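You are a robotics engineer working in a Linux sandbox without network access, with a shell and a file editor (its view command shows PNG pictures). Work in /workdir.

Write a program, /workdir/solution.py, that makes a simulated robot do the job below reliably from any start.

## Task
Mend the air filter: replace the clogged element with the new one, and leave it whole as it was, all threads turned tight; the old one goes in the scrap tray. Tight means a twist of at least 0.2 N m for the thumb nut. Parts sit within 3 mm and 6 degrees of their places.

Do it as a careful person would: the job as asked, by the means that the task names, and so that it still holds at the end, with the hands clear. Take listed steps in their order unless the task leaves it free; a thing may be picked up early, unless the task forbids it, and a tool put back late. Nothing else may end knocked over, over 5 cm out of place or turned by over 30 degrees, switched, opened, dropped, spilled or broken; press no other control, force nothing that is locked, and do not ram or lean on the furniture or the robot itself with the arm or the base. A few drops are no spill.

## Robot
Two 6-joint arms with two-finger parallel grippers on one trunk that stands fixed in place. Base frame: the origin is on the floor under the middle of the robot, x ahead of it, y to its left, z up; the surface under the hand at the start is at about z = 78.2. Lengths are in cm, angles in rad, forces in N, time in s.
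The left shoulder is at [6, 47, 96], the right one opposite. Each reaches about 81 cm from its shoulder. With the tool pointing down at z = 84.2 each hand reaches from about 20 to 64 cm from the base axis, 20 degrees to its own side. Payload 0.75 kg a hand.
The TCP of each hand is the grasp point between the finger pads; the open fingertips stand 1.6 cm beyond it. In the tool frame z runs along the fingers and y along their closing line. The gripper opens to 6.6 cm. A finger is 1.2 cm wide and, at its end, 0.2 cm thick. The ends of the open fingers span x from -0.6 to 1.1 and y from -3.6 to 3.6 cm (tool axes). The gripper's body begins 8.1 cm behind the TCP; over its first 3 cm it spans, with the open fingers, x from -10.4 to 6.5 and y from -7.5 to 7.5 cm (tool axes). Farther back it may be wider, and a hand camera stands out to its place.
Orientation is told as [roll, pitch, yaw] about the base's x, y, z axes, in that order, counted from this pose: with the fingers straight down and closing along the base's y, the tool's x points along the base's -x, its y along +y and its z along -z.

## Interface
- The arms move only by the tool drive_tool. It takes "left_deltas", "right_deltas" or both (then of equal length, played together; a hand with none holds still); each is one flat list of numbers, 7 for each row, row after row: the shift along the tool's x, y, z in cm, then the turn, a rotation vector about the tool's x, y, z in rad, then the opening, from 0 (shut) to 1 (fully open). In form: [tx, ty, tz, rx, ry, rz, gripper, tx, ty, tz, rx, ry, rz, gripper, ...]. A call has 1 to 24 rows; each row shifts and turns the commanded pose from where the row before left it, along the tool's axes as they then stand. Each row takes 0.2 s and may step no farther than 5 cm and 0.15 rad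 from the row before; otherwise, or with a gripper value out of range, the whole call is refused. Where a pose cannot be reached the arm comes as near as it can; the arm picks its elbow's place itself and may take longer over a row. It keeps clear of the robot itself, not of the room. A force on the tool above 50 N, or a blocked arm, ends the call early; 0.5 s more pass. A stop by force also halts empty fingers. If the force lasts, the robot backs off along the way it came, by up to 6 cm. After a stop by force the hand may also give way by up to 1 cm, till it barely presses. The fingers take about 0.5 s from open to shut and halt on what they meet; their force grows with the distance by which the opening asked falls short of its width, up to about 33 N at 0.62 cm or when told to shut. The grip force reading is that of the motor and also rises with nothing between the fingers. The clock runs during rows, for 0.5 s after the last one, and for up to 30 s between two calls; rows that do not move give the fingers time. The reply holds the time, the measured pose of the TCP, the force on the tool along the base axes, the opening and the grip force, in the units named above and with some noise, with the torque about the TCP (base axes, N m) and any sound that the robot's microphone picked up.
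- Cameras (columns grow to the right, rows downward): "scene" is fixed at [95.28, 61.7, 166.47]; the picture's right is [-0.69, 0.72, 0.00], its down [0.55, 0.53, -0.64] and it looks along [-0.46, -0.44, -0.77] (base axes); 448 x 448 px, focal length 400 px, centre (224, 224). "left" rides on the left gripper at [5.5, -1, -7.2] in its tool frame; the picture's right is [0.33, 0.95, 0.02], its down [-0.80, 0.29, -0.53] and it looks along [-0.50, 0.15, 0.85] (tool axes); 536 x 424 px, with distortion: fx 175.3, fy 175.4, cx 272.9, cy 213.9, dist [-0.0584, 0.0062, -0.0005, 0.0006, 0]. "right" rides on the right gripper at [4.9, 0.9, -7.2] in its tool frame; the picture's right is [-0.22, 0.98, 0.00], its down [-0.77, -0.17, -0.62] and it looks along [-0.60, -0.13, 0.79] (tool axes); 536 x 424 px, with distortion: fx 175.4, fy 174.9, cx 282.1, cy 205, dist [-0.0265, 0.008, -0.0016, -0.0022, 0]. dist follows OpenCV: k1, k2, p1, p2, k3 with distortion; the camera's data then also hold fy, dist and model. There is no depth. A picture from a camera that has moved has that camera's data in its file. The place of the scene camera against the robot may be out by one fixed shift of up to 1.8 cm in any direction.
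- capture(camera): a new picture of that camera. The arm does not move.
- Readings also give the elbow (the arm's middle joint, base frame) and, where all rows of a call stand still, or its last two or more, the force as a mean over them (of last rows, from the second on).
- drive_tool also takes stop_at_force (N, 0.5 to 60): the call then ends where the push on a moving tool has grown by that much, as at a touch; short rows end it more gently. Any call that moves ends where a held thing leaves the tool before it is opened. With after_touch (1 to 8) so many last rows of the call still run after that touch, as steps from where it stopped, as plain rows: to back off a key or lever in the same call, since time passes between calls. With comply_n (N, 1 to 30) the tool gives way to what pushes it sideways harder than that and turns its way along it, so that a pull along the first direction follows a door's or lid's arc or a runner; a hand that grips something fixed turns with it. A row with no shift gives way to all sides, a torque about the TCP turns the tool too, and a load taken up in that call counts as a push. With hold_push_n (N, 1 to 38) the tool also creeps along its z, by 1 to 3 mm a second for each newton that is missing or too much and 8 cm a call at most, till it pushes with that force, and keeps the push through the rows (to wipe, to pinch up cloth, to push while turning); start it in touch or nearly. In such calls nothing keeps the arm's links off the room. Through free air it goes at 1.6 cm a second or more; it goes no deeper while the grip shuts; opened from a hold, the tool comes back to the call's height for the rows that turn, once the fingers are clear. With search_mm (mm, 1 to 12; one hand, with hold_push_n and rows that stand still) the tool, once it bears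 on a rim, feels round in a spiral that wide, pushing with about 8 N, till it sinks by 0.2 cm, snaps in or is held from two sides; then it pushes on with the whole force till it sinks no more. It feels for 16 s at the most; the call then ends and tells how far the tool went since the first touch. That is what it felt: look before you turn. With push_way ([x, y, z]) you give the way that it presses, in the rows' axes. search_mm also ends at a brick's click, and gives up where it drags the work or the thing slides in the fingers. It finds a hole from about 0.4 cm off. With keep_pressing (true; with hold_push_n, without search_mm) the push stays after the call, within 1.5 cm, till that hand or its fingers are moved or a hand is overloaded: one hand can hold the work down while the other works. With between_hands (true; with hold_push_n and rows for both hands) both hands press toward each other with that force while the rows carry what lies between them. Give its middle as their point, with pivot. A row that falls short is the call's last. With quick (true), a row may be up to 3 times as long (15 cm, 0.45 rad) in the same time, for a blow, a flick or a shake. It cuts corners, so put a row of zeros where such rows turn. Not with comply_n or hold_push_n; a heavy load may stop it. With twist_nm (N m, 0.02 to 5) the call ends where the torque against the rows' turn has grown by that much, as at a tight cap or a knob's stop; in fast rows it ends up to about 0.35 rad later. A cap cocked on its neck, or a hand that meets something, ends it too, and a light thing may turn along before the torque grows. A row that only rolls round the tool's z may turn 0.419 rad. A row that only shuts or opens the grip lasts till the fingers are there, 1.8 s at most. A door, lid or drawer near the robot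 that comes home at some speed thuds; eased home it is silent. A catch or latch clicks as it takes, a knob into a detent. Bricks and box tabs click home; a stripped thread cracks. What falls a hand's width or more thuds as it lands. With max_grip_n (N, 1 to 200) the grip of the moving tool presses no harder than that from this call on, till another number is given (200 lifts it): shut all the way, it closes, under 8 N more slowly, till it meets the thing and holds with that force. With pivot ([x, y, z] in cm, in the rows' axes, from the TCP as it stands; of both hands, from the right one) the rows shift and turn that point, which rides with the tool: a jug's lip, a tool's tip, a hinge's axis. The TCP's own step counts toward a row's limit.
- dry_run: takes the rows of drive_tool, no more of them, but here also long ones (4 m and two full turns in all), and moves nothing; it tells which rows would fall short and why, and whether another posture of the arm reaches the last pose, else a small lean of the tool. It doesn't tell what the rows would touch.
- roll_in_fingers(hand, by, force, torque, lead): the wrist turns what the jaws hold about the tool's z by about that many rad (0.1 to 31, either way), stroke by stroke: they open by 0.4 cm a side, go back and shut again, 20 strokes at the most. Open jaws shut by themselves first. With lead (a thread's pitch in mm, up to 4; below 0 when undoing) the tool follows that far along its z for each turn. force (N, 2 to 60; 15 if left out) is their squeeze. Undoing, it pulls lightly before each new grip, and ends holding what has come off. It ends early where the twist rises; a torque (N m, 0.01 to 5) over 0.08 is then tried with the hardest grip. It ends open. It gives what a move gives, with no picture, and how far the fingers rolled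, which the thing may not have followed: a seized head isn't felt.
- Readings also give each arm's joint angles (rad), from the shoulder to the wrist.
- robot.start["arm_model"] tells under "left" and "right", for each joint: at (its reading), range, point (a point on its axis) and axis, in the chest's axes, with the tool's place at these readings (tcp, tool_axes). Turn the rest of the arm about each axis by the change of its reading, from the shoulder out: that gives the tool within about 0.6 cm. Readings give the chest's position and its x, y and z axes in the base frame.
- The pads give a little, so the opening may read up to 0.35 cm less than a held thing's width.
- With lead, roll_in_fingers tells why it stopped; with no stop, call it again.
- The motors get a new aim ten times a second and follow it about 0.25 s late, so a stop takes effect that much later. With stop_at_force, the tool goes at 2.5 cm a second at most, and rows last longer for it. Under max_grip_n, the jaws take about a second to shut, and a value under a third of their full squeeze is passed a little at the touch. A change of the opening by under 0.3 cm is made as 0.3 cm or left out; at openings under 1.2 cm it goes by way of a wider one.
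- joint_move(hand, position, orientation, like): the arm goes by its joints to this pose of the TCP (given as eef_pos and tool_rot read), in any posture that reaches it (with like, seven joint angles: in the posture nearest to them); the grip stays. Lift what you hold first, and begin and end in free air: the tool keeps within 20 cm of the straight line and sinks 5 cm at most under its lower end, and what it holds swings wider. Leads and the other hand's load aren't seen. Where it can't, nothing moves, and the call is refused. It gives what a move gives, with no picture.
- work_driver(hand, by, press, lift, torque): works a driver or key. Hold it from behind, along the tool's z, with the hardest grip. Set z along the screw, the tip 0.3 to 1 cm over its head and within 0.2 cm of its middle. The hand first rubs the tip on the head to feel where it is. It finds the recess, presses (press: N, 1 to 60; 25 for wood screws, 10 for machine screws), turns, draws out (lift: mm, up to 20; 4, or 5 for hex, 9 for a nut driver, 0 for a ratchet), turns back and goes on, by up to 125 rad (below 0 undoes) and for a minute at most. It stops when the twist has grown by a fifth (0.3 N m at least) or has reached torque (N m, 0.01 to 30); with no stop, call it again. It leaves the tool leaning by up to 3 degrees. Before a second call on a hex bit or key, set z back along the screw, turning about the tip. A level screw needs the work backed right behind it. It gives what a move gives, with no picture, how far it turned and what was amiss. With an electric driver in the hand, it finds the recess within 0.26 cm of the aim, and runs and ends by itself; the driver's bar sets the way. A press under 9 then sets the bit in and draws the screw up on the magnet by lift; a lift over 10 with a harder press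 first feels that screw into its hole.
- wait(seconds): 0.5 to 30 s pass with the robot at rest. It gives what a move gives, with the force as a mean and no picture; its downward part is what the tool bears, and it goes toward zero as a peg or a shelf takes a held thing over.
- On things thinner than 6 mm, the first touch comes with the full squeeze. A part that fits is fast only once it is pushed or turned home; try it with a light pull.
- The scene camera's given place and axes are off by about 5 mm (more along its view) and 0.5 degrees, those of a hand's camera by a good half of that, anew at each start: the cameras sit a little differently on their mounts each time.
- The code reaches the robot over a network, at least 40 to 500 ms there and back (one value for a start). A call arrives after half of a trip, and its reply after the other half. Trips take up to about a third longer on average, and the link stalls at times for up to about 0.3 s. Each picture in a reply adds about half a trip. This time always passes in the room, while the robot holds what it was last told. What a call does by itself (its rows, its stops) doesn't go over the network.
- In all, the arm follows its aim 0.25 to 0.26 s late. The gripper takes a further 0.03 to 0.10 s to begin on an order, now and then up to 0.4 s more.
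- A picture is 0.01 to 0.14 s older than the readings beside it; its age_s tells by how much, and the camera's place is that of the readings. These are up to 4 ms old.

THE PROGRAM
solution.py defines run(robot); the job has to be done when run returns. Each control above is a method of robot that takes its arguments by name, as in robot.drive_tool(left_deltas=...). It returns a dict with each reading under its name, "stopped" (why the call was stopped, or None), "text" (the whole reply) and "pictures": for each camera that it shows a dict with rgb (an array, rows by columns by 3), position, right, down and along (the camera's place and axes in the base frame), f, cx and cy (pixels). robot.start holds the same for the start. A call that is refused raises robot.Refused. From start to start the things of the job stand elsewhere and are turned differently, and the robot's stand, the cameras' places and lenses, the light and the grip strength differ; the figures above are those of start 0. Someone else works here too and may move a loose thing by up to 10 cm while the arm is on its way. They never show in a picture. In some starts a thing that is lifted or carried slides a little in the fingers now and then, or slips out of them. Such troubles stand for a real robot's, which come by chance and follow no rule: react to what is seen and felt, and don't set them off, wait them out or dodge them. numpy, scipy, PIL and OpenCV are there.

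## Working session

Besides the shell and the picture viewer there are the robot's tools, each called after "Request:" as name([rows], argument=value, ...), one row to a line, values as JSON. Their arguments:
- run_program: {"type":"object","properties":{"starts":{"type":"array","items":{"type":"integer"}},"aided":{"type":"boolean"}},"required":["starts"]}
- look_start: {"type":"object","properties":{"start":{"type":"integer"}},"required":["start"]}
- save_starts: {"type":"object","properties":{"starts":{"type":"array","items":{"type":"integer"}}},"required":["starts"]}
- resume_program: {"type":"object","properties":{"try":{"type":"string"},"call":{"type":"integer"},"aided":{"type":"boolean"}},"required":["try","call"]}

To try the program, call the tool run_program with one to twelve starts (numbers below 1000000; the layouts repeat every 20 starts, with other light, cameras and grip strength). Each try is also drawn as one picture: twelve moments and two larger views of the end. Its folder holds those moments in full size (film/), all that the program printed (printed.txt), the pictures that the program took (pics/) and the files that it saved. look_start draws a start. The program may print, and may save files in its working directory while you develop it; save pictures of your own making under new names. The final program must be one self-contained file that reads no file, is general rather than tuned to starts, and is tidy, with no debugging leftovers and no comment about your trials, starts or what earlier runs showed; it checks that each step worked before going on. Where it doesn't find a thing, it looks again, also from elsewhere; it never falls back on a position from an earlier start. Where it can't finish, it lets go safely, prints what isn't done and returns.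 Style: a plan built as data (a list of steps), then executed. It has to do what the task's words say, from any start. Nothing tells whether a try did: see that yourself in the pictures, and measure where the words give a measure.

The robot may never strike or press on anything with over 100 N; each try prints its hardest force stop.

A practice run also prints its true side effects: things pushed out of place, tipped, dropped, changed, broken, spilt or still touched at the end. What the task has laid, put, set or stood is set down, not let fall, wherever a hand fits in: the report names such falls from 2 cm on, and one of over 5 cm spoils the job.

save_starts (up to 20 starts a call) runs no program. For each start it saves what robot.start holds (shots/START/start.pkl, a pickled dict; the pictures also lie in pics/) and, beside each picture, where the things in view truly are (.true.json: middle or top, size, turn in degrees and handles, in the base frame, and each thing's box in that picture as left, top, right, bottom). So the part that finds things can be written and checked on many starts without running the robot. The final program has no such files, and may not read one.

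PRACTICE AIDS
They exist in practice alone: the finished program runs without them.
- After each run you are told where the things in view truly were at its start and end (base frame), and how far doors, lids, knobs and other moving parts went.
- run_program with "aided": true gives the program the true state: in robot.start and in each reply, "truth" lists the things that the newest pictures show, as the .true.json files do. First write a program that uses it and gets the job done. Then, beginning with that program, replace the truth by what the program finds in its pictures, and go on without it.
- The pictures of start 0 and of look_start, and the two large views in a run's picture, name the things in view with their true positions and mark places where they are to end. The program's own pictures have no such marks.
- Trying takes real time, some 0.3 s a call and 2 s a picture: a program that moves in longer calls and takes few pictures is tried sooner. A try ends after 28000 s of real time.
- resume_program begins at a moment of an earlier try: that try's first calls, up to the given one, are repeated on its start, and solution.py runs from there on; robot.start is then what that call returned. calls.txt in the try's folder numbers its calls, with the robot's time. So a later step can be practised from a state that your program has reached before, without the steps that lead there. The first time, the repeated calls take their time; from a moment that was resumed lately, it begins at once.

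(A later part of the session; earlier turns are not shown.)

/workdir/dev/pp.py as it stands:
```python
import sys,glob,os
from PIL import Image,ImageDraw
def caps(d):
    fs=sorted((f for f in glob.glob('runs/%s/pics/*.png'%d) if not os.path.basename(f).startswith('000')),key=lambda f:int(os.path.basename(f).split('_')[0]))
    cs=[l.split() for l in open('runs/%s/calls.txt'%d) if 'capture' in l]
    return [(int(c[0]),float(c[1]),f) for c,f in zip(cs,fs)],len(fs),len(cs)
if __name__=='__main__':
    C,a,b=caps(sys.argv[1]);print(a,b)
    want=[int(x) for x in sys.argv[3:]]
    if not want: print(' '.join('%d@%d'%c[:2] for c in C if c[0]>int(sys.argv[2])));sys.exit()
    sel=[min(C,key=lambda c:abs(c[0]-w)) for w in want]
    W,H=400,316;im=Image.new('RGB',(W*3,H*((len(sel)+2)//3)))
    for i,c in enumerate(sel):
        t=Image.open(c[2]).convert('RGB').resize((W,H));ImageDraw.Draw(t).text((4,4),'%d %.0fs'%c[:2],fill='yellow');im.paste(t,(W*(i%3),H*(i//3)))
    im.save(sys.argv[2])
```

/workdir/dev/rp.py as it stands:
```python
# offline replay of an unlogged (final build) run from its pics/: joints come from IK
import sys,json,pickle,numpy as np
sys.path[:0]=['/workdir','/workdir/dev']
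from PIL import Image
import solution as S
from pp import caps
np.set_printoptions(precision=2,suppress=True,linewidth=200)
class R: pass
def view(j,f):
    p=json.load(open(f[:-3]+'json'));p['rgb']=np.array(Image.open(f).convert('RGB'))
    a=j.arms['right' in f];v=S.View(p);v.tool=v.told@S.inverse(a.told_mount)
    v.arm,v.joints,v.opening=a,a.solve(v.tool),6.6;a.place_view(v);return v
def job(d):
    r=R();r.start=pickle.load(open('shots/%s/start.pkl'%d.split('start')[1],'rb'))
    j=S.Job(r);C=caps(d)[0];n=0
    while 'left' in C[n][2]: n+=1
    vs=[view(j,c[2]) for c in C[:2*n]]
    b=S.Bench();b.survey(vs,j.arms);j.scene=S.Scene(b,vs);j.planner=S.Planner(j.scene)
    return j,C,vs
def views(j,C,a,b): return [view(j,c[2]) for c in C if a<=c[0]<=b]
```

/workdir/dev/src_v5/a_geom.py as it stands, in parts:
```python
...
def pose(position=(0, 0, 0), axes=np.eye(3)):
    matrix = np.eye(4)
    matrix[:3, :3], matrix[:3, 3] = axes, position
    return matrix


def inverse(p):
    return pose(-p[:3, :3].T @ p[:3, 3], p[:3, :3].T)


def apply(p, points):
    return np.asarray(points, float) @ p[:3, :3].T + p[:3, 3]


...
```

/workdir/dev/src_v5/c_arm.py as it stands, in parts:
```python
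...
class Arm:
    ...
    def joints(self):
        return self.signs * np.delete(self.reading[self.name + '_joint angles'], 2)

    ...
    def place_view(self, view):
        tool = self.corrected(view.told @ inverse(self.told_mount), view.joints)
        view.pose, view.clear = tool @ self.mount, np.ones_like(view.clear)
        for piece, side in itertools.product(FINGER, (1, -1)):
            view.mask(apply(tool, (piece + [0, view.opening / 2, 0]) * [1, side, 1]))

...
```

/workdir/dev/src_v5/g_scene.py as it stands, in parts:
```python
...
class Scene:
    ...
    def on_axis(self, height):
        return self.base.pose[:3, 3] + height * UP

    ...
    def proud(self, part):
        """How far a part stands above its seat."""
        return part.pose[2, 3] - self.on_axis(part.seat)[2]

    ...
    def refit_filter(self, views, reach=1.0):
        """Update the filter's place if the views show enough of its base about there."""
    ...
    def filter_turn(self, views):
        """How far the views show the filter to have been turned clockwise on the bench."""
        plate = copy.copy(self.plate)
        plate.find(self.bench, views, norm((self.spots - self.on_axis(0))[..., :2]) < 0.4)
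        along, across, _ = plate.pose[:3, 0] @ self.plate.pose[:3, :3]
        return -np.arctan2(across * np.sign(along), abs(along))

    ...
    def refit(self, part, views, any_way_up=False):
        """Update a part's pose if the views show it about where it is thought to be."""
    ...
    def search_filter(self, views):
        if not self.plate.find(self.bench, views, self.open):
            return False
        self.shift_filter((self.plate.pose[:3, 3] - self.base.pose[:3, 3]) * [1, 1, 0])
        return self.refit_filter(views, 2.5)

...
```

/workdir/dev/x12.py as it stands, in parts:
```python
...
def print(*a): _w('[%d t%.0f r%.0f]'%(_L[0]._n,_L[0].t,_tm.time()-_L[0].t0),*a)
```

```bash
cd /workdir && cat src/g_scene.py
```

```text
# ---------------------------------------------------------------- the scene

# How far off a guess at a part's pose may be (see fit_part).
FIXED = 1e-4
STANDING = (0.5, 0.5, 0.01, FIXED, FIXED, FIXED, 0.02)
UPRIGHT = (0.5, 0.5, 0.5, FIXED, FIXED, FIXED, FIXED)
LOOSE = (0.5, 0.5, 0.4, 0.2, 0.2, 0.2, FIXED)
HELD = (0.3, 0.1, 0.3, 0.005, 0.1, 0.005, FIXED)


def convincing(part, score, strict=False):
    return score > (0.36 if not part.glassy else 0.31 if strict else 0.25)


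class Scene:
    """Where the things are, and how to find them in pictures."""

    def __init__(self, bench, views):
        self.bench = bench
        self.blocks = {name: Block(name, **kind) for name, kind in BLOCKS.items()}
        self.plate, self.tray = self.blocks['plate'], self.blocks['scrap tray']
        self.spots = bench.points(bench.cells)
        flat = cv2.morphologyEx(bench.bare.astype(np.uint8), cv2.MORPH_OPEN, disc(2 / CELL))
        patches = cv2.findContours(flat, cv2.RETR_EXTERNAL, cv2.CHAIN_APPROX_SIMPLE)[0]
        sure, likely = (cv2.fillConvexPoly(np.zeros_like(flat), cv2.convexHull(border), 1)
                        for border in (max(patches, key=cv2.contourArea), np.vstack(patches)))
        self.room = self.bare_room(sure > 0)
        self.open = np.ones(MAP_SHAPE, bool)
        leaflet = self.blocks['leaflet']
        if leaflet.find(bench, views, self.spots[..., 1] > 10):
            local = apply(inverse(leaflet.pose), self.spots)
            self.open = (local[..., 1] < 0) | (abs(local[..., 0]) > 10)
        self.top = self.open & (cv2.dilate(likely, disc(2 / CELL)) > 0)
        for block in (self.plate, self.tray):
            if not block.find(bench, views, self.open):
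                raise Failure(f'the {block.name} is not to be seen')
        self.blocks['board'].find(bench, views, self.open)
        self.scale, foot = self.measure_filter(views)
        self.parts = {name: Part(name, scale=self.scale, **kind) for name, kind in PARTS.items()}
        self.base, self.nut = self.parts['base'], self.parts['thumb nut']
        for part in self.parts.values():
            part.screens = [other for other in self.parts.values() if other is not part and not other.glassy]
            if part.name != 'new element':
                part.pose = shifted(foot, part.seat * UP)
        self.home = self.on_axis(0)
        self.base_edges = Part('base', scale=self.scale, **BASE_EDGES)
        self.base_edges.screens = self.base.screens

    def measure_filter(self, views):
        """The whole filter's size and the pose of its foot."""
        drums = [drum for name in ('base', 'clogged element', 'retainer', 'thumb nut') for drum in PARTS[name]['drums']]
        foot, shifts = pose(self.plate.pose[:3, 3]), box_of_shifts((0.9, 0.9, 0), 0.15)
        models = {scale: Part('filter', drums, PARTS['base']['bores'], scale=scale)
                  for scale in np.arange(0.88, 1.1, 0.0125)}
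        scale = max(models, key=lambda s: outline_scores(models[s], foot, views, shifts).max())
        foot, size = fit_part(models[scale], foot, views, (1, 1, 0.1, FIXED, FIXED, FIXED, 0.01),
                              start=best_shift(models[scale], foot, views, shifts))
        return scale * size, foot

    def bare_room(self, top):
        """Per cell, how far it is to clutter, to a hose or, less a margin, to the bench's edge."""
        def distances(inside):
            return CELL * cv2.distanceTransform(inside.astype(np.uint8), cv2.DIST_L2, 5)

        dark = cv2.morphologyEx(self.bench.tones[..., 2], cv2.MORPH_BLACKHAT, disc(0.8 / CELL))
        around = box_of_shifts((3, 3, 0), CELL).reshape(49, 49, 3)
        lines = [np.uint8((abs(around @ rot_z(a)[0]) < 0.6 * CELL) & (norm(around) < 3))
                 for a in np.arange(0, np.pi, 0.1)]
        hoses = np.max([cv2.morphologyEx(dark, cv2.MORPH_OPEN, line) for line in lines], 0) > 1.5 * dark[top].mean()
        bare = cv2.morphologyEx(self.bench.bare.astype(np.uint8), cv2.MORPH_CLOSE, disc(0.6 / CELL)) > 0
        return np.minimum(distances(bare & ~hoses), distances(top) - 4)

    # what is known
    def things(self):
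        return [thing for thing in (*self.blocks.values(), *self.parts.values()) if thing.pose is not None]

    def support(self, part, point):
        """The height of what a part would rest on there."""
        tops = [self.bench.height + block.height_under(point) for block in self.things() if isinstance(block, Block)]
        stack = [other for other in self.parts.values() if other not in (part, self.base) and self.on_stud(other)]
        return max(tops + [other.pose[2, 3] + other.height for other in stack
                           if norm((point - other.middle)[:2]) < other.radius])

    def on_axis(self, height):
        return self.base.pose[:3, 3] + height * UP

    def on_stud(self, part):
        if part.pose is None:
            return False
        off = part.pose[:3, 3] - self.on_axis(self.base.height)
        return norm(off[:2]) < max(0.8, part.radius / 2) and off[2] < -0.15 and part.tilt < 0.4

    def proud(self, part):
        """How far a part stands above its seat."""
        return part.pose[2, 3] - self.on_axis(part.seat)[2]

    def on_lip(self, part):
        """Whether this is the bowl, with the stud through its hole but its rim on the base's lip."""
        return part.glassy and self.on_stud(part) and 0.1 < self.proud(part) < 0.8 and part.tilt < 0.12

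    def hanging(self, part):
        """The poses in which the bowl hangs on the stud's tip when that has missed its hole."""
        leans = [np.eye(3)] + [turn(tilt * way) for tilt in (0.13, 0.25) for way in circle(10)]
        return [pose(self.on_axis(part.gates[0] + 2), axes) @ pose(-2.1 * UP) for axes in leans]

    def whole_filter(self):
        return [self.plate] + [part for part in self.parts.values() if self.on_stud(part)]

    def shift_filter(self, by):
        for thing in self.whole_filter():
            thing.pose = shifted(thing.pose, by)
        self.plate.pose[:2, 3] = self.base.pose[:2, 3]

    def let_fall(self, part):
        """Take a part to have come down right below where it was."""
        if norm((part.middle - self.on_axis(0))[:2]) < 1:
            part.pose = pose(self.on_axis(part.seat))
        else:
            part.pose = pose(np.r_[part.middle[:2], self.support(part, part.middle)])

    # finding things near where they were
    def refit_filter(self, views, reach=1.0):
        """Update the filter's place if the views show enough of its base about there."""
        model, before = self.base_edges, self.base.pose
        if sum(len(model.edges(view, before)[0]) for view in views) < 60:
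            return False
        start = best_shift(model, before, views, box_of_shifts((reach, reach, 0), 0.125))
        found, _ = fit_part(model, start, views, STANDING)
        score = outline_score(model, found, views)
        note('filter', found, score, len(views))  #DEV
        if score > 0.44:
            self.shift_filter((found - before)[:3, 3] * [1, 1, 0])
        return score > 0.44

    def filter_turn(self, views):
        """How far the views show the filter to have been turned clockwise on the bench."""
        plate = copy.copy(self.plate)
        plate.find(self.bench, views, norm((self.spots - self.on_axis(0))[..., :2]) < 0.4)
        along, across, _ = plate.pose[:3, 0] @ self.plate.pose[:3, :3]
        return -np.arctan2(across * np.sign(along), abs(along))

    def rating(self, part, at, views):
        """The outline's score, less for the wrong colour and for a pose that reaches into something solid."""
        body = np.vstack([part.rims(at), apply(at, part.height / 2 * UP)])
        sunk = self.bench.height - body[:, 2].min()
        if part.squat:
            sunk = max(sunk, *(-1.3 * other.distance(body).min() for other in part.screens if other.pose is not None))
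        colour = share_in_colour(part, at, views) - 0.65 if part.hues else 0
        return outline_score(part, at, views) + 0.2 * colour - 0.6 * max(0, sunk - 0.4)

    def under_glass(self, views):
        """Whether the orange retainer looks as dull as it does through the bowl."""
        retainer, bench = self.parts['retainer'], self.bench
        ring = self.on_axis(retainer.seat + retainer.drums[0, 2]) + 0.78 * retainer.radius * circle(24)
        warmth = bench.votes(views, lambda tones: tones[..., 0] + tones[..., 1], ring[0, 2] - bench.height)
        note('warmth', pose(), np.median(sample(warmth, bench.cells_of(ring))))  #DEV
        return np.median(sample(warmth, bench.cells_of(ring))) < 0.34

    def refit(self, part, views, any_way_up=False):
        """Update a part's pose if the views show it about where it is thought to be."""
        if self.on_stud(part) and not self.refit_filter(views):
            return False
        if part is self.base or part.glassy and self.on_stud(part) and len(views) == 1:
            return True
        guess = part.pose
        if len(views) == 1:
            options = [(guess, (1, 1, 0), STANDING, 1.0)]
        else:
            options = [(guess, (0.75, 0.75, 0.75), LOOSE, 0.93)]
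            if part.tilt < 0.45:
                options.append((pose(part.middle - part.height / 2 * UP), (0.75, 0.75, 0.75), UPRIGHT, 1.0))
            if part.glassy and self.on_stud(part):
                options.append((pose(self.on_axis(part.seat)), (0.25, 0.25, 0.25), UPRIGHT, 1.0))
                options += [(at, (0.5, 0.5, 0), LOOSE, 0.97) for at in self.hanging(part)]
        if any_way_up:
            _, lying = self.best_rest(part, part.middle, views, 2.7 if self.on_stud(part) else 1.35)
            options.append((lying, (0, 0, 0), LOOSE, 0.9))
        fits = []
        for at, reach, spread, favour in options:
            start = best_shift(part, at, views, box_of_shifts(reach, 0.125))
            found, _ = fit_part(part, start, views, spread, reaches=(4, 3, 2, 1.5, 1.5))
            fits.append((favour * self.rating(part, found, views), found))
        score, found = max(fits, key=first)
        note(part.name, found, score, len(views))  #DEV
        faint = found[2, 2] < 0.9 and (part.glassy or len(views) == 1)      # on its side it shows fewer clear edges
        there = convincing(part, score * (1.45 if faint else 1), len(views) > 1)
        if part.glassy and self.on_stud(part):
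            there = convincing(part, score) and self.under_glass(views)
        if there:
            part.pose = found
        return there

    @staticmethod
    def refit_held(part, views, tool):
        """The pose of a held part that may have slid or swung between the fingers, or None."""
        pinch, fits = apply(tool, PINCH), []
        shifts = box_of_shifts((1.5, 0, 1.5), 0.1) @ tool[:3, :3].T
        starts = [part.pose] + [
            best_shift(part, pose(pinch, turn(swing * tool[:3, 1])) @ shifted(part.pose, -pinch), views, shifts)
            for swing in np.linspace(-0.45, 0.45, 7)]
        for start in starts:
            found, _ = fit_part(part, start, views, HELD, axes=tool[:3, :3])
            doubt = 0.03 * norm((found - part.pose)[:3, 3]) + 0.15 * norm((found - part.pose)[:3, 2])
            fits.append((outline_score(part, found, views) - doubt, found))
        score, found = max(fits, key=first)
        note(part.name, found, score, 'held')  #DEV
        return found if convincing(part, 1.15 * score) else None

    # finding things anywhere
    def search_filter(self, views):
        if not self.plate.find(self.bench, views, self.open):
            return False
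        self.shift_filter((self.plate.pose[:3, 3] - self.base.pose[:3, 3]) * [1, 1, 0])
        return self.refit_filter(views, 2.5)

    def candidates(self, part, views, last=None):
        """The likeliest poses of a part, the best first; `last` is where it was last."""
        known = [other for other in self.parts.values() if other is not part and other.pose is not None]
        bodies = [rims for other in known for rims in other.rims(other.pose).reshape(len(other.drums), -1, 3)]
        bodies += self.tray.corners()[1:]
        if part.glassy:
            known += [self.plate, self.tray]
            bodies += self.plate.corners()[:1]
        views, fits = [view.without(bodies) for view in views], []
        for spot in self.blobs(part, views, last):
            near = sorted((view for view in views if view.sees(view.project(spot[None]))[0]),
                          key=lambda view: norm(view.eye - spot))[:6]
            score, found = self.best_rest(part, spot, near)
            score *= len(near) / (len(near) + 2)
            if not in_its_colour(part, found, near):
                continue
            note(part.name, found, score, 'search %d' % len(near))  #DEV
            body = np.vstack([part.rims(found), apply(found, part.height / 2 * UP)])
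            overlap = -min(other.distance(body).min() for other in known)
            if convincing(part, 1.6 * score) and overlap < (1.3 if part.hues else 0.7):
                fits.append((-score, found))
                if convincing(part, score) and not part.glassy:
                    break
        return [found for _, found in sorted(fits, key=first)[:3]]

    def blobs(self, part, views, last):
        """Places where the views show something of the part's size and colour that the map doesn't."""
        def new(tones):
            yellowness = np.clip((tones[..., 1] - 0.1) / 0.2, 0.3, 1) if part.hues else 1
            return yellowness * self.bench.changed(tones)

        middle = part.height / 2 + 0.5
        votes = self.bench.votes(views, new, middle) ** (1 if part.glassy else 2)
        width = 0.5 * part.radius / CELL
        merit = (cv2.GaussianBlur(votes, (0, 0), width) - 0.8 * cv2.GaussianBlur(votes, (0, 0), 3 * width)) * self.top
        if last is not None:
            merit /= 1 + (norm(self.spots - last) / 18) ** 2
        for _ in range(20 if last is None else 8):
            spot = self.bench.points(cv2.minMaxLoc(merit)[3], middle)
            merit *= norm((self.spots - spot)[..., :2]) > 3
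            yield spot

    def best_rest(self, part, spot, views, reach=2.7):
        """Score and pose of the way of lying near this spot that suits the views best."""
        shifts, fits = box_of_shifts((reach, reach, 0), reach / 9), []
        levels = {self.support(part, spot + aside) for aside in box_of_shifts((2, 2, 0), 2)}
        for tilt in np.linspace(0, np.pi, 9)[:5 if part.reversible else 9]:
            rough = []
            for heading in np.linspace(0, 2 * np.pi, int(28 * np.sin(tilt)) + 1, endpoint=False):
                axes = rot_z(heading) @ rot_y(tilt)
                at = pose(spot - axes[:, 2] * part.height / 2, axes)
                for level in sorted(levels, key=lambda z: abs(z + part.height / 2 + 0.5 - spot[2]))[:2]:
                    at = shifted(at, (level - part.rims(at)[:, 2].min()) * UP)
                    scores = outline_scores(part, at, views, shifts)
                    rough.append((scores.max(), shifted(at, shifts[scores.argmax()])))
            fits += [fit_part(part, at, views, LOOSE, reaches=(4, 3, 2, 1.5, 1.5))[0]
                     for _, at in sorted(rough, key=first)[-2:]]
        if part.glassy and views:
            fits = [max(at, part.flipped(at), key=lambda at: blueness_of_top(part, at, views)) for at in fits]
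            fits = [fit_part(part, at, views, LOOSE)[0] for at in fits]
        return max(((self.rating(part, found, views), found) for found in fits), key=first)
```

```bash
cd /workdir && python3 dev/pp.py 051_start237 /tmp/a.png 594 605 616 629 631 644 646 659 663 && cat > dev/r237.py <<'E'
from rp import *
j,C,vs=job('051_start237');sc=j.scene
V=views(j,C,550,562);sc.search_filter(V);sc.refit(sc.nut,V);print(sc.on_axis(0),sc.proud(sc.nut))
for a,b in((574,576),(584,586),(592,594),(603,605),(614,616),(629,631),(644,646),(659,663)):
    V=views(j,C,a,b)
    for v in V: v.opening=5.2;v.arm.place_view(v)
    sc.refit_filter(V,2.5)
    print(a,sc.refit(sc.nut,V),sc.on_axis(0),'proud %.2f'%sc.proud(sc.nut),'turn %.0f'%np.degrees(sc.filter_turn(V)),'spin',[round(v.joints[5],2) for v in V],'tip over bowl',[round(S.apply(v.pose@S.inverse(v.arm.mount),1.6*S.UP)[2]-sc.on_axis(sc.nut.seat)[2],2) for v in V])
E
PYTHONPATH=dev python3 dev/r237.py
```

```text
130 130Traceback (most recent call last):
  File "/workdir/dev/r237.py", line 1, in <module>
    from rp import *
  File "/workdir/dev/rp.py", line 5, in <module>
    import solution as S
  File "/workdir/solution.py", line 11, in <module>
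    import cv2
ModuleNotFoundError: No module named 'cv2'
```

View /tmp/a.png

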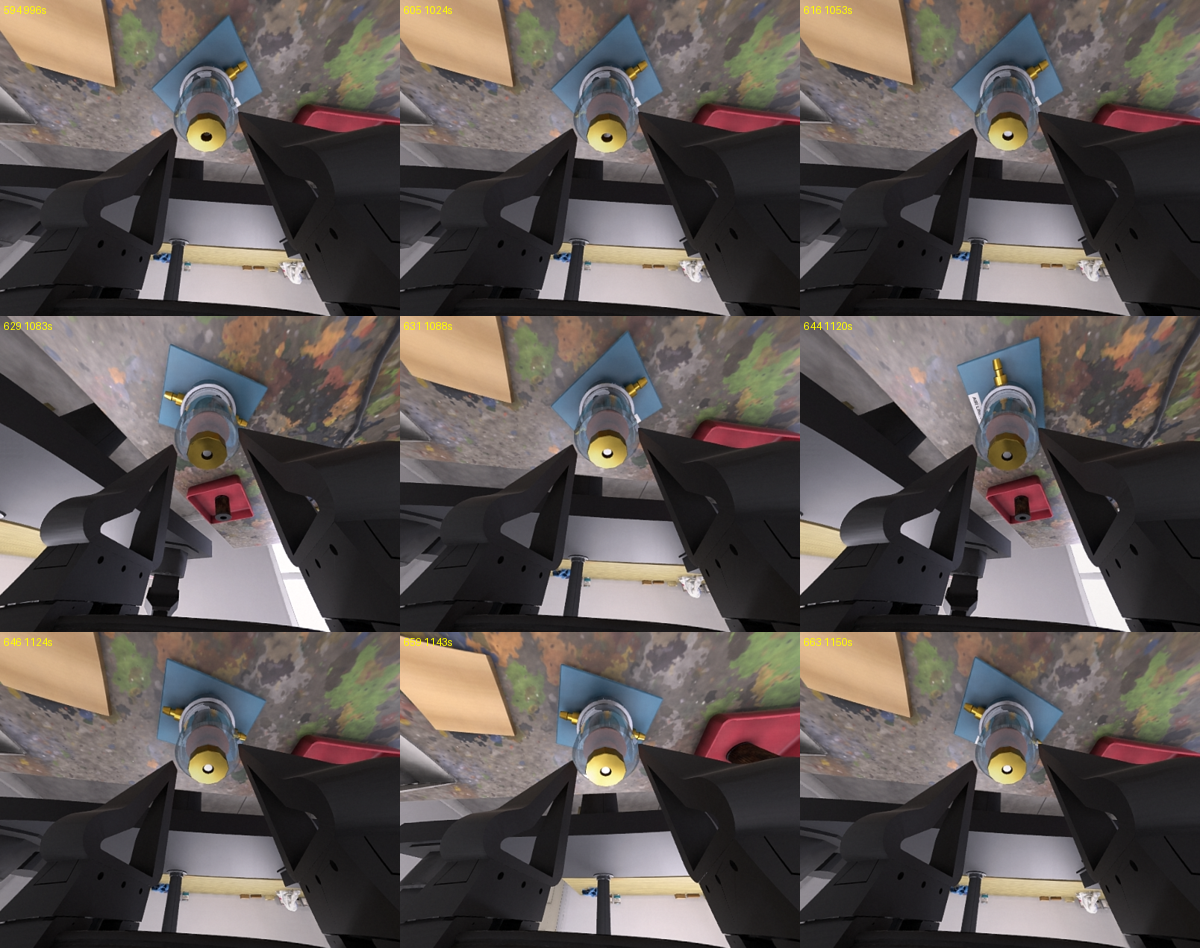

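```bash
cd /workdir && echo $PYTHONPATH; python3 dev/r237.py; cat dev/mk.sh; cat dev/final.py; cat dev/ed.py; cat dev/logger.py
```

```text
[43.04 -4.79 78.65] 0.6443361705001678
574 True [42.98 -4.83 78.65] proud 0.45 turn 0 spin [np.float64(2.64), np.float64(-2.65)] tip over bowl [np.float64(1.23), np.float64(1.26)]
584 True [42.98 -4.79 78.65] proud 0.37 turn 0 spin [np.float64(2.65), np.float64(-2.65)] tip over bowl [np.float64(0.85), np.float64(1.14)]
592 True [43.   -4.73 78.65] proud 0.26 turn 0 spin [np.float64(2.65), np.float64(-2.65)] tip over bowl [np.float64(0.91), np.float64(0.82)]
603 True [42.94 -4.87 78.65] proud 0.15 turn 0 spin [np.float64(2.65), np.float64(-2.65)] tip over bowl [np.float64(0.45), np.float64(0.65)]
614 True [42.9  -4.88 78.65] proud 0.05 turn 0 spin [np.float64(2.65), np.float64(-2.66)] tip over bowl [np.float64(0.44), np.float64(0.7)]
629 True [42.86 -4.96 78.65] proud -0.04 turn 0 spin [np.float64(2.64), np.float64(-2.65)] tip over bowl [np.float64(0.42), np.float64(0.55)]
644 True [42.75 -4.99 78.65] proud -0.12 turn 54 spin [np.float64(2.63), np.float64(-2.66)] tip over bowl [np.float64(0.36), np.float64(0.39)]
659 True [42.66 -5.03 78.65] proud -0.10 turn 61 spin [np.float64(-2.47), np.float64(-0.03), np.float64(-2.66)] tip over bowl [np.float64(0.2), np.float64(0.42), np.float64(0.66)]
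#!/bin/sh
cd /workdir; cat src/*.py dev/tail.py "$@" > solution.py; python -m py_compile solution.py && wc -l solution.py
import glob,re,ast,collections
s='\n\n\n'.join(open(f).read().strip('\n') for f in sorted(glob.glob('/workdir/src/*.py')))+'\n'
s=''.join(l for l in s.splitlines(True) if '#DEV' not in l)
s=re.sub(r'\n{4,}','\n\n\n',s)
open('/workdir/solution.py','w').write(s)
t=ast.parse(s)
words=collections.Counter(re.findall(r'[A-Za-z_]\w*',re.sub(r'""".*?"""|#[^\n]*','',s,flags=re.S)))
defs={n.name for n in ast.walk(t) if isinstance(n,(ast.FunctionDef,ast.ClassDef))}
st={n.id for n in ast.walk(t) if isinstance(n,ast.Name) and isinstance(n.ctx,ast.Store)}
print('once',[w for w in defs|st if words[w]==1])
sa={n.attr for n in ast.walk(t) if isinstance(n,ast.Attribute) and isinstance(n.ctx,ast.Store)}
la={n.attr for n in ast.walk(t) if isinstance(n,ast.Attribute) and isinstance(n.ctx,ast.Load)}
print('attrs never read',sa-la)
for f in ast.walk(t):
    if isinstance(f,ast.FunctionDef):
        S={n.id for n in ast.walk(f) if isinstance(n,ast.Name) and isinstance(n.ctx,ast.Store)}|{a.arg for a in f.args.args}
        L={n.id for n in ast.walk(f) if isinstance(n,ast.Name) and isinstance(n.ctx,ast.Load)}
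        if S-L-{'_'}: print('unused in',f.name,S-L-{'_'})
import builtins
allS=st|defs|{a.arg for n in ast.walk(t) if isinstance(n,ast.arguments) for a in n.args+[x for x in (n.vararg,n.kwarg) if x]}|{(a.asname or a.name) for n in ast.walk(t) if isinstance(n,(ast.Import,ast.ImportFrom)) for a in n.names}
print('undefined',{n.id for n in ast.walk(t) if isinstance(n,ast.Name)}-allS-set(dir(builtins)))
print(len(s.splitlines()),'lines; long:',[(i+1,len(l)) for i,l in enumerate(s.splitlines()) if len(l)>120])
print([l for l in s.splitlines() if re.search(r'truth|open\(|pickle|note\(',l)])
def sub(f,a,b,c=1):
    import glob
    f=glob.glob('/workdir/src/'+f+'_*.py')[0] if len(f)==1 else f
    s=open(f).read(); assert a in s,(f,a); open(f,'w').write(s.replace(a,b) if c==0 else s.replace(a,b,c))
def cut(f,a,b,new):
    import glob
    f=glob.glob('/workdir/src/'+f+'_*.py')[0] if len(f)==1 else f
    s=open(f).read();i=s.index(a);j=s.index(b,i+1) if b else len(s);open(f,'w').write(s[:i]+new+s[j:])

# ---- development only: records every call ----
import pickle as _pk, time as _tm
class _Log:
    def __init__(s, robot):
        s._r = robot; s.start = robot.start; s.Refused = robot.Refused
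        s._f = open('log.pkl', 'wb'); s._n = 0; s.truth = {}
        s._put('start', {}, robot.start)
    def _put(s, name, kw, r):
        for t in r.get('truth', []) or []: s.truth[t['name']] = t
        _pk.dump((s._n, name, kw, r), s._f); s._f.flush()
    def note(s, tag, obj):
        _pk.dump((s._n, 'note', {'tag': tag}, {'obj': obj}), s._f); s._f.flush()
    def __getattr__(s, name):
        fn = getattr(s._r, name)
        def call(**kw):
            s._n += 1
            try:
                r = fn(**kw)
            except s.Refused as e:
                s._put(name, kw, {'refused': str(e)}); print('  REFUSED', s._n, name, e); raise
            s._put(name, kw, r)
            extra = [l for l in r.get('text', '').split('\n') if not l.startswith(('time_s', 'left_', 'right_', 'chest', 'taken', 'stops so far', 'left joints allow', 'right joints allow'))]
            if extra: print('  [%d %s]' % (s._n, name), ' | '.join(extra))
            return r
        return call
```

```bash
cd /workdir && cat src/i_hand.py
```

```text
# ---------------------------------------------------------------- handling

SURVEY = [  # x, y toward the arm's side, z, lean and spin of the poses that map the bench
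    (33, 22, 106, 0.25, 0.3), (44, 14, 106, 0.3, -0.9), (49, 10, 100, 0.5, 0.0),
    (44, 2, 101, 0.45, 1.0), (38, -4, 101, 0.4, -0.5), (33, 4, 101, 0.0, 1.9),
    (34, 10, 100, 0.0, 0.4), (34, 10, 100, 0.0, -1.6), (27, 14, 101, -0.35, 0.0)]
OUTSKIRTS = [(36, -38), (56, -38), (63, -14), (63, 10), (59, 24), (34, 30)]
REST = (26, 38, 110)
CARRYING_GRIP = 14
GUARD = dict(speed=2.5, stop_at_force=25)


class Handler:
    """Looks at parts, and takes and puts them, with one arm at work and the other at rest."""

    def __init__(self, robot):
        self.robot = robot
        self.arms = [Arm(robot, 'left'), Arm(robot, 'right')]
        self.arm = self.scene = self.planner = None
        self.held = self.grip = self.width = None       # the load, its pose in the tool and the opening

    # moving
    @staticmethod
    def rest_pose(arm):
        point = np.multiply(REST, [1, arm.side, 1])
        return pose(point, hand_axes(arm.heading_to(point), 0.2))

    def use(self, arm):
        if self.arm not in (arm, None):
            self.travel(self.rest_pose(self.arm))
        self.arm = arm

    def travel(self, goal):
        load = ([self.held], self.held.rims(self.grip)) if self.held else ()
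        for tool in self.planner.route(self.arm, goal, *load):
            self.check(self.arm.swing_to(tool))

    def check(self, stopped):
        """After a move: the load is still there, and nothing was in the way."""
        part = self.held
        if part:
            part.pose = self.arm.pose @ self.grip
            if self.arm.opening < 0.45 * self.width:
                self.held = None
                self.scene.let_fall(part)
                raise Failure(f'the {part.name} slipped out of the fingers')
        if stopped:
            self.planner.snags.append((self.arm, self.arm.joints))
            raise Failure(f'the {self.arm.name} arm stopped: {stopped}')

    # looking
    def tour(self):
        """Pictures of the whole bench."""
        views = []
        self.use(None)
        for arm in self.arms:
            arm.swing_to(self.rest_pose(arm))
        for arm in self.arms:
            for x, y, z, lean, spin in SURVEY:
                point = (x, arm.side * y, z)
                tool = pose(point, hand_axes(arm.heading_to(point), lean, -arm.side * spin))
                if np.isfinite(arm.strain(tool)):
                    arm.swing_to(tool)
                    arm.set_grip(FULL_OPENING)
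                    views.append(arm.photo())
            arm.swing_to(self.rest_pose(arm))
        return views

    def look(self, point, distance, spins=(-1.2, 1.2)):
        """Pictures of a point from several sides."""
        plans = {arm: [self.planner.viewpoint(arm, point, distance, spin, self.held) for spin in spins]
                 for arm in ([self.arm] if self.held else self.arms)}
        self.use(min(plans, key=lambda arm: np.mean([min(cost, 9) for cost, _ in plans[arm]]) - 2 * (arm is self.arm)))
        views = []
        for cost, tool in plans[self.arm][::1 if self.arm.joints[5] < 0 else -1]:
            if np.isfinite(cost):
                self.travel(tool)
                self.check(self.arm.set_grip(0 if self.held else FULL_OPENING))
                views.append(self.arm.photo())
                if self.held:
                    views[-1].mask(self.held.rims(self.held.pose))
        return views

    def inspect(self, part, any_way_up=False):
        """Look closely at where a part is thought to be; tells whether it is there."""
        top = self.scene.base if self.scene.on_stud(part) else part
        point = np.r_[part.middle[:2], top.rims(top.pose)[:, 2].max()]
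        return self.scene.refit(part, self.look(point, 5), any_way_up)

    def find(self, part, in_doubt=False):
        """Look for a part where it was, and search for it; in doubt, the search elsewhere comes first."""
        before = part.pose

        def still_there():
            part.pose = before
            return before is not None and self.inspect(part)

        if in_doubt and before is not None and not self.scene.on_stud(part):
            found = self.search(part, elsewhere=True) or still_there()
        else:
            found = still_there() or self.search(part)
        if not found:
            raise DeadEnd(f'the {part.name} is nowhere to be seen')

    def search(self, part, elsewhere=False):
        """Look for a part on top of the filter, round about its last place, then all over the bench."""
        scene = self.scene
        last, mounted = None if part.pose is None else part.middle, scene.on_stud(part)
        if part.squat or part.glassy:
            top = np.r_[scene.on_axis(0)[:2], scene.support(part, scene.on_axis(0))]
            part.pose = pose(top if part.squat else scene.on_axis(part.seat))
            if self.inspect(part, part.squat):
                return True
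        for where in ('nearby', 'all over', 'outskirts'):
            if where == 'nearby' and last is not None:
                views = self.look(np.r_[last[:2], scene.bench.height], 19, (-2.3, -0.8, 0.8, 2.3))
            else:
                views = self.tour()
            for x, y in OUTSKIRTS if where == 'outskirts' else ():
                views += self.look(np.array([x, y, scene.bench.height]), 15, (-1.6, 0, 1.6))
            if mounted and scene.search_filter(views) and part.pose is not None and self.inspect(part):
                return True
            if part is not scene.base:
                for part.pose in scene.candidates(part, views, None if where == 'outskirts' else last):
                    if not (elsewhere and norm(part.middle - last) < 2) and self.inspect(part, part.squat):
                        return True
                part.pose = None
        return False

    def watch_load(self):
        """See how the load sits in the fingers; glass is turned to show against other backgrounds."""
        part, arm, views = self.held, self.arm, []
        spin = arm.joints_for(arm.aim)[5]
        for back in (0.7, 0.35, 0) if part.glassy else (0,):
            if part.glassy:
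                self.check(arm.roll_to(spin - np.copysign(back, spin), 1.0))
            views.append(arm.photo())
        tool = arm.pose
        for view in views:
            view.pose = views[-1].pose
        part.pose = tool @ self.grip
        found = self.scene.refit_held(part, views, tool)
        if found is not None:
            note('regrip', inverse(part.pose) @ found)  #DEV
            part.pose, self.grip = found, inverse(tool) @ found
        return views[-1]

    # taking
    def shut_on(self, part, force):
        self.check(self.arm.set_grip(0, max_grip_n=force))
        if not -0.8 < self.arm.opening - 2 * part.hold[0] < 0.5:
            raise Failure(f'the fingers missed the {part.name}')

    def approach(self, part, tool, rise, opening=None):
        """Bring the open fingers round a part, making sure on the way that it is still there."""
        arm, before = self.arm, part.middle
        self.travel(shifted(tool, rise * UP))
        self.check(arm.set_grip(opening or self.planner.opening_for(part)))
        if not self.scene.refit(part, [arm.photo()]):
            raise Failure(f'the {part.name} is not where it was')
        tool = shifted(tool, part.middle - before)
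        arm.steer(PINCH, apply(tool, PINCH), 0.2)
        self.close_in(tool, 0.1, **GUARD)

    def close_in(self, tool, within, **options):
        """Come down to a pose and centre the fingers there; that may cost some height again."""
        self.check(self.arm.descend(tool[2, 3], **options))
        self.arm.steer(PINCH, apply(tool, PINCH), within)
        self.check(self.arm.descend(tool[2, 3], **options))

    def take(self, part, tool):
        arm, rise = self.arm, self.planner.rise(part, self.scene.on_stud(part))
        self.approach(part, tool, rise)
        self.shut_on(part, CARRYING_GRIP)
        self.scene.refit(part, [arm.photo()])
        if part.reversible and part.pose[:3, 2] @ (apply(tool, PINCH) - part.middle) < 0:
            part.pose = part.flipped(part.pose)
        self.lift(part, rise)

    def take_anyhow(self, part, tool, opening):
        """Take a part in a makeshift grip; the fingers' gap tells how it has swung round in them."""
        arm, rise = self.arm, self.planner.rise(part, False)
        self.approach(part, tool, rise, opening)
        self.check(arm.set_grip(0, max_grip_n=CARRYING_GRIP))
        if arm.opening < 0.8:
            raise Failure(f'the fingers missed the {part.name}')
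        across, lying = arm.pose[:3, 1], shifted(part.pose, -part.middle)
        swing = min(np.linspace(-1.5, 1.5, 61),
                    key=lambda a: abs(np.ptp(part.rims(lying) @ rot_z(-a) @ across) - arm.opening) + 0.3 * abs(a))
        part.pose = pose(part.middle + across * (across @ (arm.pose[:3, 3] - part.middle)), rot_z(swing)) @ lying
        note('anyhow', pose([opening, arm.opening, swing]))  #DEV
        self.lift(part, rise)

    def lift(self, part, rise):
        self.held, self.grip, self.width = part, inverse(self.arm.pose) @ part.pose, self.arm.opening
        self.check(self.arm.move_by(rise * UP, speed=4))
        self.watch_load()

    # putting
    def release(self, rise):
        part, arm = self.held, self.arm
        self.check(arm.relax())
        self.held = None
        self.check(arm.set_grip(max(self.planner.opening_for(part), arm.opening + 1)))
        self.check(arm.move_by(rise * UP, speed=6))

    def tool_for(self, at):
        """The nearest pose of the tool that gives the load this place and axis."""
        tool = self.arm.pose
        axes = turn_onto((tool @ self.grip)[:3, 2], at[:3, 2]) @ tool[:3, :3]
        return pose(at[:3, 3] - axes @ self.grip[:3, 3], axes)

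    def lower(self, level, gates=(), axis=None):
        """Lower the load till it rests on something; returns how far that is above the level.

        The steps are short at the gates, and a look shows that it has passed them rather than
        swung in the fingers.  With an axis, each step centres its bore on that.
        """
        part, arm = self.held, self.arm
        lows = [np.inf] * 3 + [part.lowest]
        while (lows[-1] > level - 0.15 and lows[-2] > level + 0.12
               and lows[-4] - lows[-1] > 0.12 and arm.pose[2, 3] - arm.aim[2, 3] < 1.5):
            ahead = [gate for gate in gates if gate < lows[-1] + 0.3]
            step = np.clip(lows[-1] - max([level] + ahead) - 0.9, 0.3, 2.5)
            bore = part.bores[0, 1] * UP * bool(ahead)
            miss = np.zeros(3) if axis is None else axis - apply(part.pose, bore)
            self.check(arm.follow([shifted(arm.swayed(apply(self.grip, bore), 0.6 * miss), -step * UP)], **GUARD))
            if ahead and ahead[0] > part.lowest + 0.3 and not part.glassy:
                self.watch_load()
                if part.tilt > 0.2:
                    break
            lows.append(part.lowest)
            note('step', pose(miss * [1, 1, 0] + (lows[-1] - level) * UP), arm.reading[arm.name + '_ft_force'][2])  #DEV
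        return lows[-1] - level

    def set_down(self, tool):
        """Stand the load where it would be with the tool in this pose."""
        part, rise, at = self.held, self.planner.rise(self.held, False), tool @ self.grip
        self.travel(shifted(tool, rise * UP))
        self.watch_load()
        self.check(self.arm.reach(self.tool_for(shifted(at, UP)), **GUARD))
        self.lower(part.rims(at)[:, 2].min())
        note('down', part.pose, part.lowest - part.rims(at)[:, 2].min())  #DEV
        self.release(rise)

    def thread_on(self, tool):
        """Lower the load over the stud, lifting it and trying a little aside where it catches."""
        part, arm, scene = self.held, self.arm, self.scene
        rise, foot = self.planner.rise(part, True), scene.on_axis(0)
        self.travel(shifted(tool, rise * UP))
        if not scene.refit_filter([self.watch_load()]):
            self.find(scene.base)
            self.travel(shifted(tool, scene.on_axis(rise) - foot))
            self.watch_load()
        height = part.rest + rise
        for count in range(6):
            self.check(arm.reach(self.tool_for(pose(scene.on_axis(height))), **GUARD))
            aside = 0.06 * np.sqrt(count) * rot_z(2.4 * count)[:, 0]
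            short = self.lower(foot[2] + part.rest, foot[2] + part.gates, scene.on_axis(0) + aside)
            note(part.name, part.pose, short, 'seated %d' % count)  #DEV
            if short < 0.2 or scene.on_lip(part):
                return self.release(rise)
            height = part.rest + short + 1.3
            self.check(arm.relax() or arm.move_by(1.5 * UP, speed=4))
            scene.refit_filter([arm.photo() if part.glassy else self.watch_load()])
        raise Failure(f'the {part.name} does not go over the stud')
```

```bash
cd /workdir && cat > solution.py <<'E'
import numpy as np
def show(r, tag):
    print(tag, 't %.1f' % r['time_s'], 'spin %.3f' % r['right_joint angles'][6], 'F', r['right_ft_force'], 'M', r['right_moment'], 'z %.2f' % r['right_eef_pos'][2], r['stopped'])
def run(robot):
    show(robot.start, 'start')
    def roll(angle, rate, **kw):
        n = int(5 * abs(angle) / rate) + 1
        rows = [[0, 0, 0, 0, 0, round(angle / n, 3), 0]] * n + [[0] * 7]
        for b in np.array_split(rows, (len(rows) + 23) // 24):
            r = robot.drive_tool(right_deltas=b.ravel().tolist(), **kw)
            show(r, len(b))
            if r['stopped']:
                print(r['text']); return True
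    roll(0.6, 0.2, twist_nm=0.15) or roll(2.05, 0.55, twist_nm=0.15) or roll(2.65, 0.55, twist_nm=0.15)
E
```

```text
(no output)
```

Request:
resume_program(try="051_start237", call=637)

```text
start 237: the program ran to its end; ended at 1114 s after 4 calls; force stops 0; side effects: af nut is still touched; picture: runs/053_start237/film.png
truly, at the start (base frame, cm): air filter base middle [44.6, -3.4, 84.8], turned -48.0 degrees; new element middle [42.2, 20.3, 81.5], turned -14.0 degrees; element retainer middle [44.6, -3.4, 88.5], turned -48.0 degrees; filter bowl middle [44.6, -3.4, 86.2], turned -48.0 degrees; thumb nut middle [44.6, -3.4, 90.7], turned -68.0 degrees; clogged element middle [44.6, -3.4, 85.1], turned -48.0 degrees; scrap top [35.5, -28.3, 78.9], turned -93.0 degrees; scrap tray middle [35.5, -28.3, 80.0], turned -93.0 degrees; spares board middle [47.7, 13.4, 79.0], turned -101.0 degrees; airbrush needle stop middle [60.7, -38.5, 79.1], turned to 0.0 degrees (shut 0.0, open 360.0); airbrush middle [59.9, -45.0, 79.4], turned -86.0 degrees
truly, at the end (base frame, cm): air filter base middle [42.8, -5.6, 84.8], turned -88.0 degrees; new element middle [42.8, -5.5, 85.1], turned 170.0 degrees; element retainer middle [42.8, -5.5, 88.5], turned 157.0 degrees; filter bowl middle [42.8, -5.6, 86.2], turned -54.0 degrees; thumb nut middle [42.8, -5.6, 90.6], turned -83.0 degrees; clogged element middle [35.7, -28.3, 81.5], turned 96.0 degrees; scrap top [35.6, -28.3, 78.9], turned -93.0 degrees; spares board middle [47.7, 13.4, 79.0], turned -101.0 degrees; scrap tray middle [35.6, -28.3, 80.0], turned -93.0 degrees; air hose middle [69.1, 0.9, 79.4]; air filter leaflet middle [42.9, 46.7, 91.1], turned -91.0 degrees; used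 cotton swab middle [66.0, 10.4, 78.7], turned -88.0 degrees; airbrush needle stop middle [60.7, -38.5, 79.1], turned to 0.0 degrees (shut 0.0, open 360.0); sponge middle [80.5, -0.4, 80.1]; paper towel middle [77.0, -21.5, 78.7], its own corners [[73.8, -9.8, 79.0], [68.5, -29.9, 79.1], [80.1, -33.1, 79.0], [85.3, -13.1, 79.5]], 100% lying open
truly, parts that move: airbrush needle stop turns from 0 (shut) to 360 (open) degrees: 0 at the start, 0 to 0 on the way, 0 at the end
start t 1095.7 spin -2.660 F [4.5, 7.3, 14.2] M [-0.05, 0.16, -0.07] z 91.81 None
17 t 1100.5 spin -2.077 F [4.2, 5.3, 12.8] M [0.18, 0.12, 0.12] z 91.79 None
20 t 1105.5 spin -0.019 F [0.3, -0.7, 9.1] M [0.14, 0.19, 0.1] z 91.68 None
13 t 1109.1 spin 1.351 F [-3.3, -4.5, 8.1] M [0.31, -0.05, 0.09] z 91.60 None
13 t 1113.8 spin 2.613 F [-4.6, -4.9, -0.2] M [0.14, -0.01, 0.02] z 91.50 stopped in row 13 (right hand): the torque grew by the amount asked; the commanded pose is now the measured one
time_s: 1113.8
left_eef_pos: [25.7, 37.5, 110.13]
left_tool_rot: [-0.017, -0.199, -0.433]
left_ft_force: [-0.6, 0.9, -0.1]
left_moment: [-0.02, -0.03, -0.03]
left_gripper_width: 6.6
left_gripper_force: 0.1
left_joint angles: [0.431, -0.583, 0.0, 1.974, 0.017, 1.553, -0.002]
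left_elbow: [-4.51, 51.82, 124.29]
right_eef_pos: [42.73, -4.55, 91.5]
right_tool_rot: [0.072, -0.031, -1.728]
right_ft_force: [-4.6, -4.9, -0.2]
right_moment: [0.14, -0.01, 0.02]
right_gripper_width: 2.81
right_gripper_force: 32.5
right_joint angles: [0.885, 0.817, 0.0, 0.78, -0.077, 1.534, 2.613]
right_elbow: [22.41, -26.88, 112.18]
right joints allow a turn about the tool's z of: [0.349, -5.585]
chest position: [0.0, 0.01, 95.99]
chest axes: [[1.0, 0.0, 0.0], [0.0, 1.0, 0.0], [0.0, 0.0, 1.0]]
stopped in row 13 (right hand): the torque grew by the amount asked; the commanded pose is now the measured one
```

```bash
cd /workdir && cat > solution.py <<'E'
import numpy as np
def show(r, tag):
    print(tag, 't %.1f' % r['time_s'], 'spin %.3f' % r['right_joint angles'][6], 'F', r['right_ft_force'], 'M', r['right_moment'], 'z %.2f' % r['right_eef_pos'][2], r['stopped'])
def run(robot):
    show(robot.start, 'start')
    def roll(angle, rate, **kw):
        n = int(5 * abs(angle) / rate) + 1
        rows = [[0, 0, 0, 0, 0, round(angle / n, 3), 0]] * n + [[0] * 7]
        for b in np.array_split(rows, (len(rows) + 23) // 24):
            r = robot.drive_tool(right_deltas=b.ravel().tolist(), **kw)
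            show(r, len(b))
            if r['stopped']:
                return True
    roll(0.6, 0.2, twist_nm=0.15) or roll(2.05, 0.55, twist_nm=0.15)
    for k in range(18):
        roll(2.65 / 18, 0.55)
E
```

```text
(no output)
```

Request:
resume_program(try="051_start237", call=637)

```text
start 237: the program ran to its end; ended at 1134 s after 20 calls; force stops 0; side effects: af nut is still touched; picture: runs/054_start237/film.png
truly, at the start (base frame, cm): air filter base middle [44.6, -3.4, 84.8], turned -48.0 degrees; new element middle [42.2, 20.3, 81.5], turned -14.0 degrees; element retainer middle [44.6, -3.4, 88.5], turned -48.0 degrees; filter bowl middle [44.6, -3.4, 86.2], turned -48.0 degrees; thumb nut middle [44.6, -3.4, 90.7], turned -68.0 degrees; clogged element middle [44.6, -3.4, 85.1], turned -48.0 degrees; scrap top [35.5, -28.3, 78.9], turned -93.0 degrees; scrap tray middle [35.5, -28.3, 80.0], turned -93.0 degrees; spares board middle [47.7, 13.4, 79.0], turned -101.0 degrees; airbrush needle stop middle [60.7, -38.5, 79.1], turned to 0.0 degrees (shut 0.0, open 360.0); airbrush middle [59.9, -45.0, 79.4], turned -86.0 degrees
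truly, at the end (base frame, cm): air filter base middle [42.7, -5.7, 84.8], turned -88.0 degrees; new element middle [42.7, -5.6, 85.1], turned 170.0 degrees; element retainer middle [42.8, -5.7, 88.5], turned 157.0 degrees; filter bowl middle [42.8, -5.7, 86.2], turned -54.0 degrees; thumb nut middle [42.7, -5.7, 90.6], turned -84.0 degrees; clogged element middle [35.7, -28.3, 81.5], turned 96.0 degrees; scrap top [35.6, -28.3, 78.9], turned -93.0 degrees; spares board middle [47.7, 13.4, 79.0], turned -101.0 degrees; scrap tray middle [35.6, -28.3, 80.0], turned -93.0 degrees; air hose middle [69.1, 0.9, 79.4]; air filter leaflet middle [42.9, 46.7, 91.1], turned -91.0 degrees; used cotton swab middle [66.0, 10.4, 78.7], turned -88.0 degrees; airbrush needle stop middle [60.7, -38.5, 79.1], turned to 0.0 degrees (shut 0.0, open 360.0); sponge middle [80.5, -0.4, 80.1]; paper towel middle [77.0, -21.5, 78.7], its own corners [[73.8, -9.8, 79.0], [68.5, -29.9, 79.1], [80.1, -33.1, 79.0], [85.3, -13.1, 79.5]], 100% lying open
truly, parts that move: airbrush needle stop turns from 0 (shut) to 360 (open) degrees: 0 at the start, 0 to 0 on the way, 0 at the end
start t 1095.7 spin -2.660 F [4.5, 7.3, 14.2] M [-0.05, 0.16, -0.07] z 91.81 None
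17 t 1100.5 spin -2.077 F [4.2, 5.3, 12.8] M [0.18, 0.12, 0.12] z 91.79 None
20 t 1105.5 spin -0.019 F [0.3, -0.7, 9.1] M [0.14, 0.19, 0.1] z 91.68 None
3 t 1107.1 spin 0.126 F [5.5, 6.6, 13.6] M [-0.02, 0.24, 0.07] z 91.67 None
3 t 1108.7 spin 0.271 F [3.4, 4.4, 11.1] M [0.08, 0.1, 0.1] z 91.67 None
3 t 1110.2 spin 0.419 F [5.8, 4.7, 13.1] M [0.06, 0.22, 0.07] z 91.66 None
3 t 1111.8 spin 0.572 F [-2.8, -2.9, 8.5] M [0.38, 0.08, 0.13] z 91.65 None
3 t 1113.3 spin 0.719 F [-1.9, -3.4, 10.2] M [0.35, 0.08, 0.1] z 91.64 None
3 t 1114.9 spin 0.867 F [-2.6, -3.7, 8.9] M [0.35, 0.07, 0.12] z 91.63 None
3 t 1116.5 spin 1.012 F [0.6, 1.1, 9.2] M [0.34, 0.08, 0.1] z 91.63 None
3 t 1118.1 spin 1.157 F [5.5, 6.4, 13.1] M [0.12, 0.13, 0.07] z 91.63 None
3 t 1119.6 spin 1.307 F [4.1, 3.9, 11.1] M [0.18, 0.04, 0.11] z 91.62 None
3 t 1121.2 spin 1.456 F [4.7, 7.0, 13.5] M [0.1, 0.11, 0.08] z 91.62 None
3 t 1122.7 spin 1.604 F [-2.2, -2.9, 9.0] M [0.35, -0.04, 0.13] z 91.61 None
3 t 1124.3 spin 1.747 F [5.0, 4.3, 11.4] M [0.09, 0.04, 0.23] z 91.61 None
3 t 1126.0 spin 1.890 F [4.4, 5.6, 11.5] M [0.02, 0.05, 0.36] z 91.57 None
3 t 1127.6 spin 2.040 F [-1.3, -1.7, 11.6] M [0.19, -0.06, 0.36] z 91.54 None
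3 t 1129.2 spin 2.183 F [0.6, 2.1, 12.6] M [0.02, 0.02, 0.37] z 91.52 None
3 t 1130.8 spin 2.339 F [-0.8, -1.4, 12.3] M [0.14, -0.08, 0.4] z 91.51 None
3 t 1132.3 spin 2.482 F [1.0, -0.2, 11.9] M [0.02, 0.03, 0.4] z 91.49 None
3 t 1134.0 spin 2.632 F [-5.1, -7.1, 8.7] M [0.12, -0.14, 0.35] z 91.47 None
```

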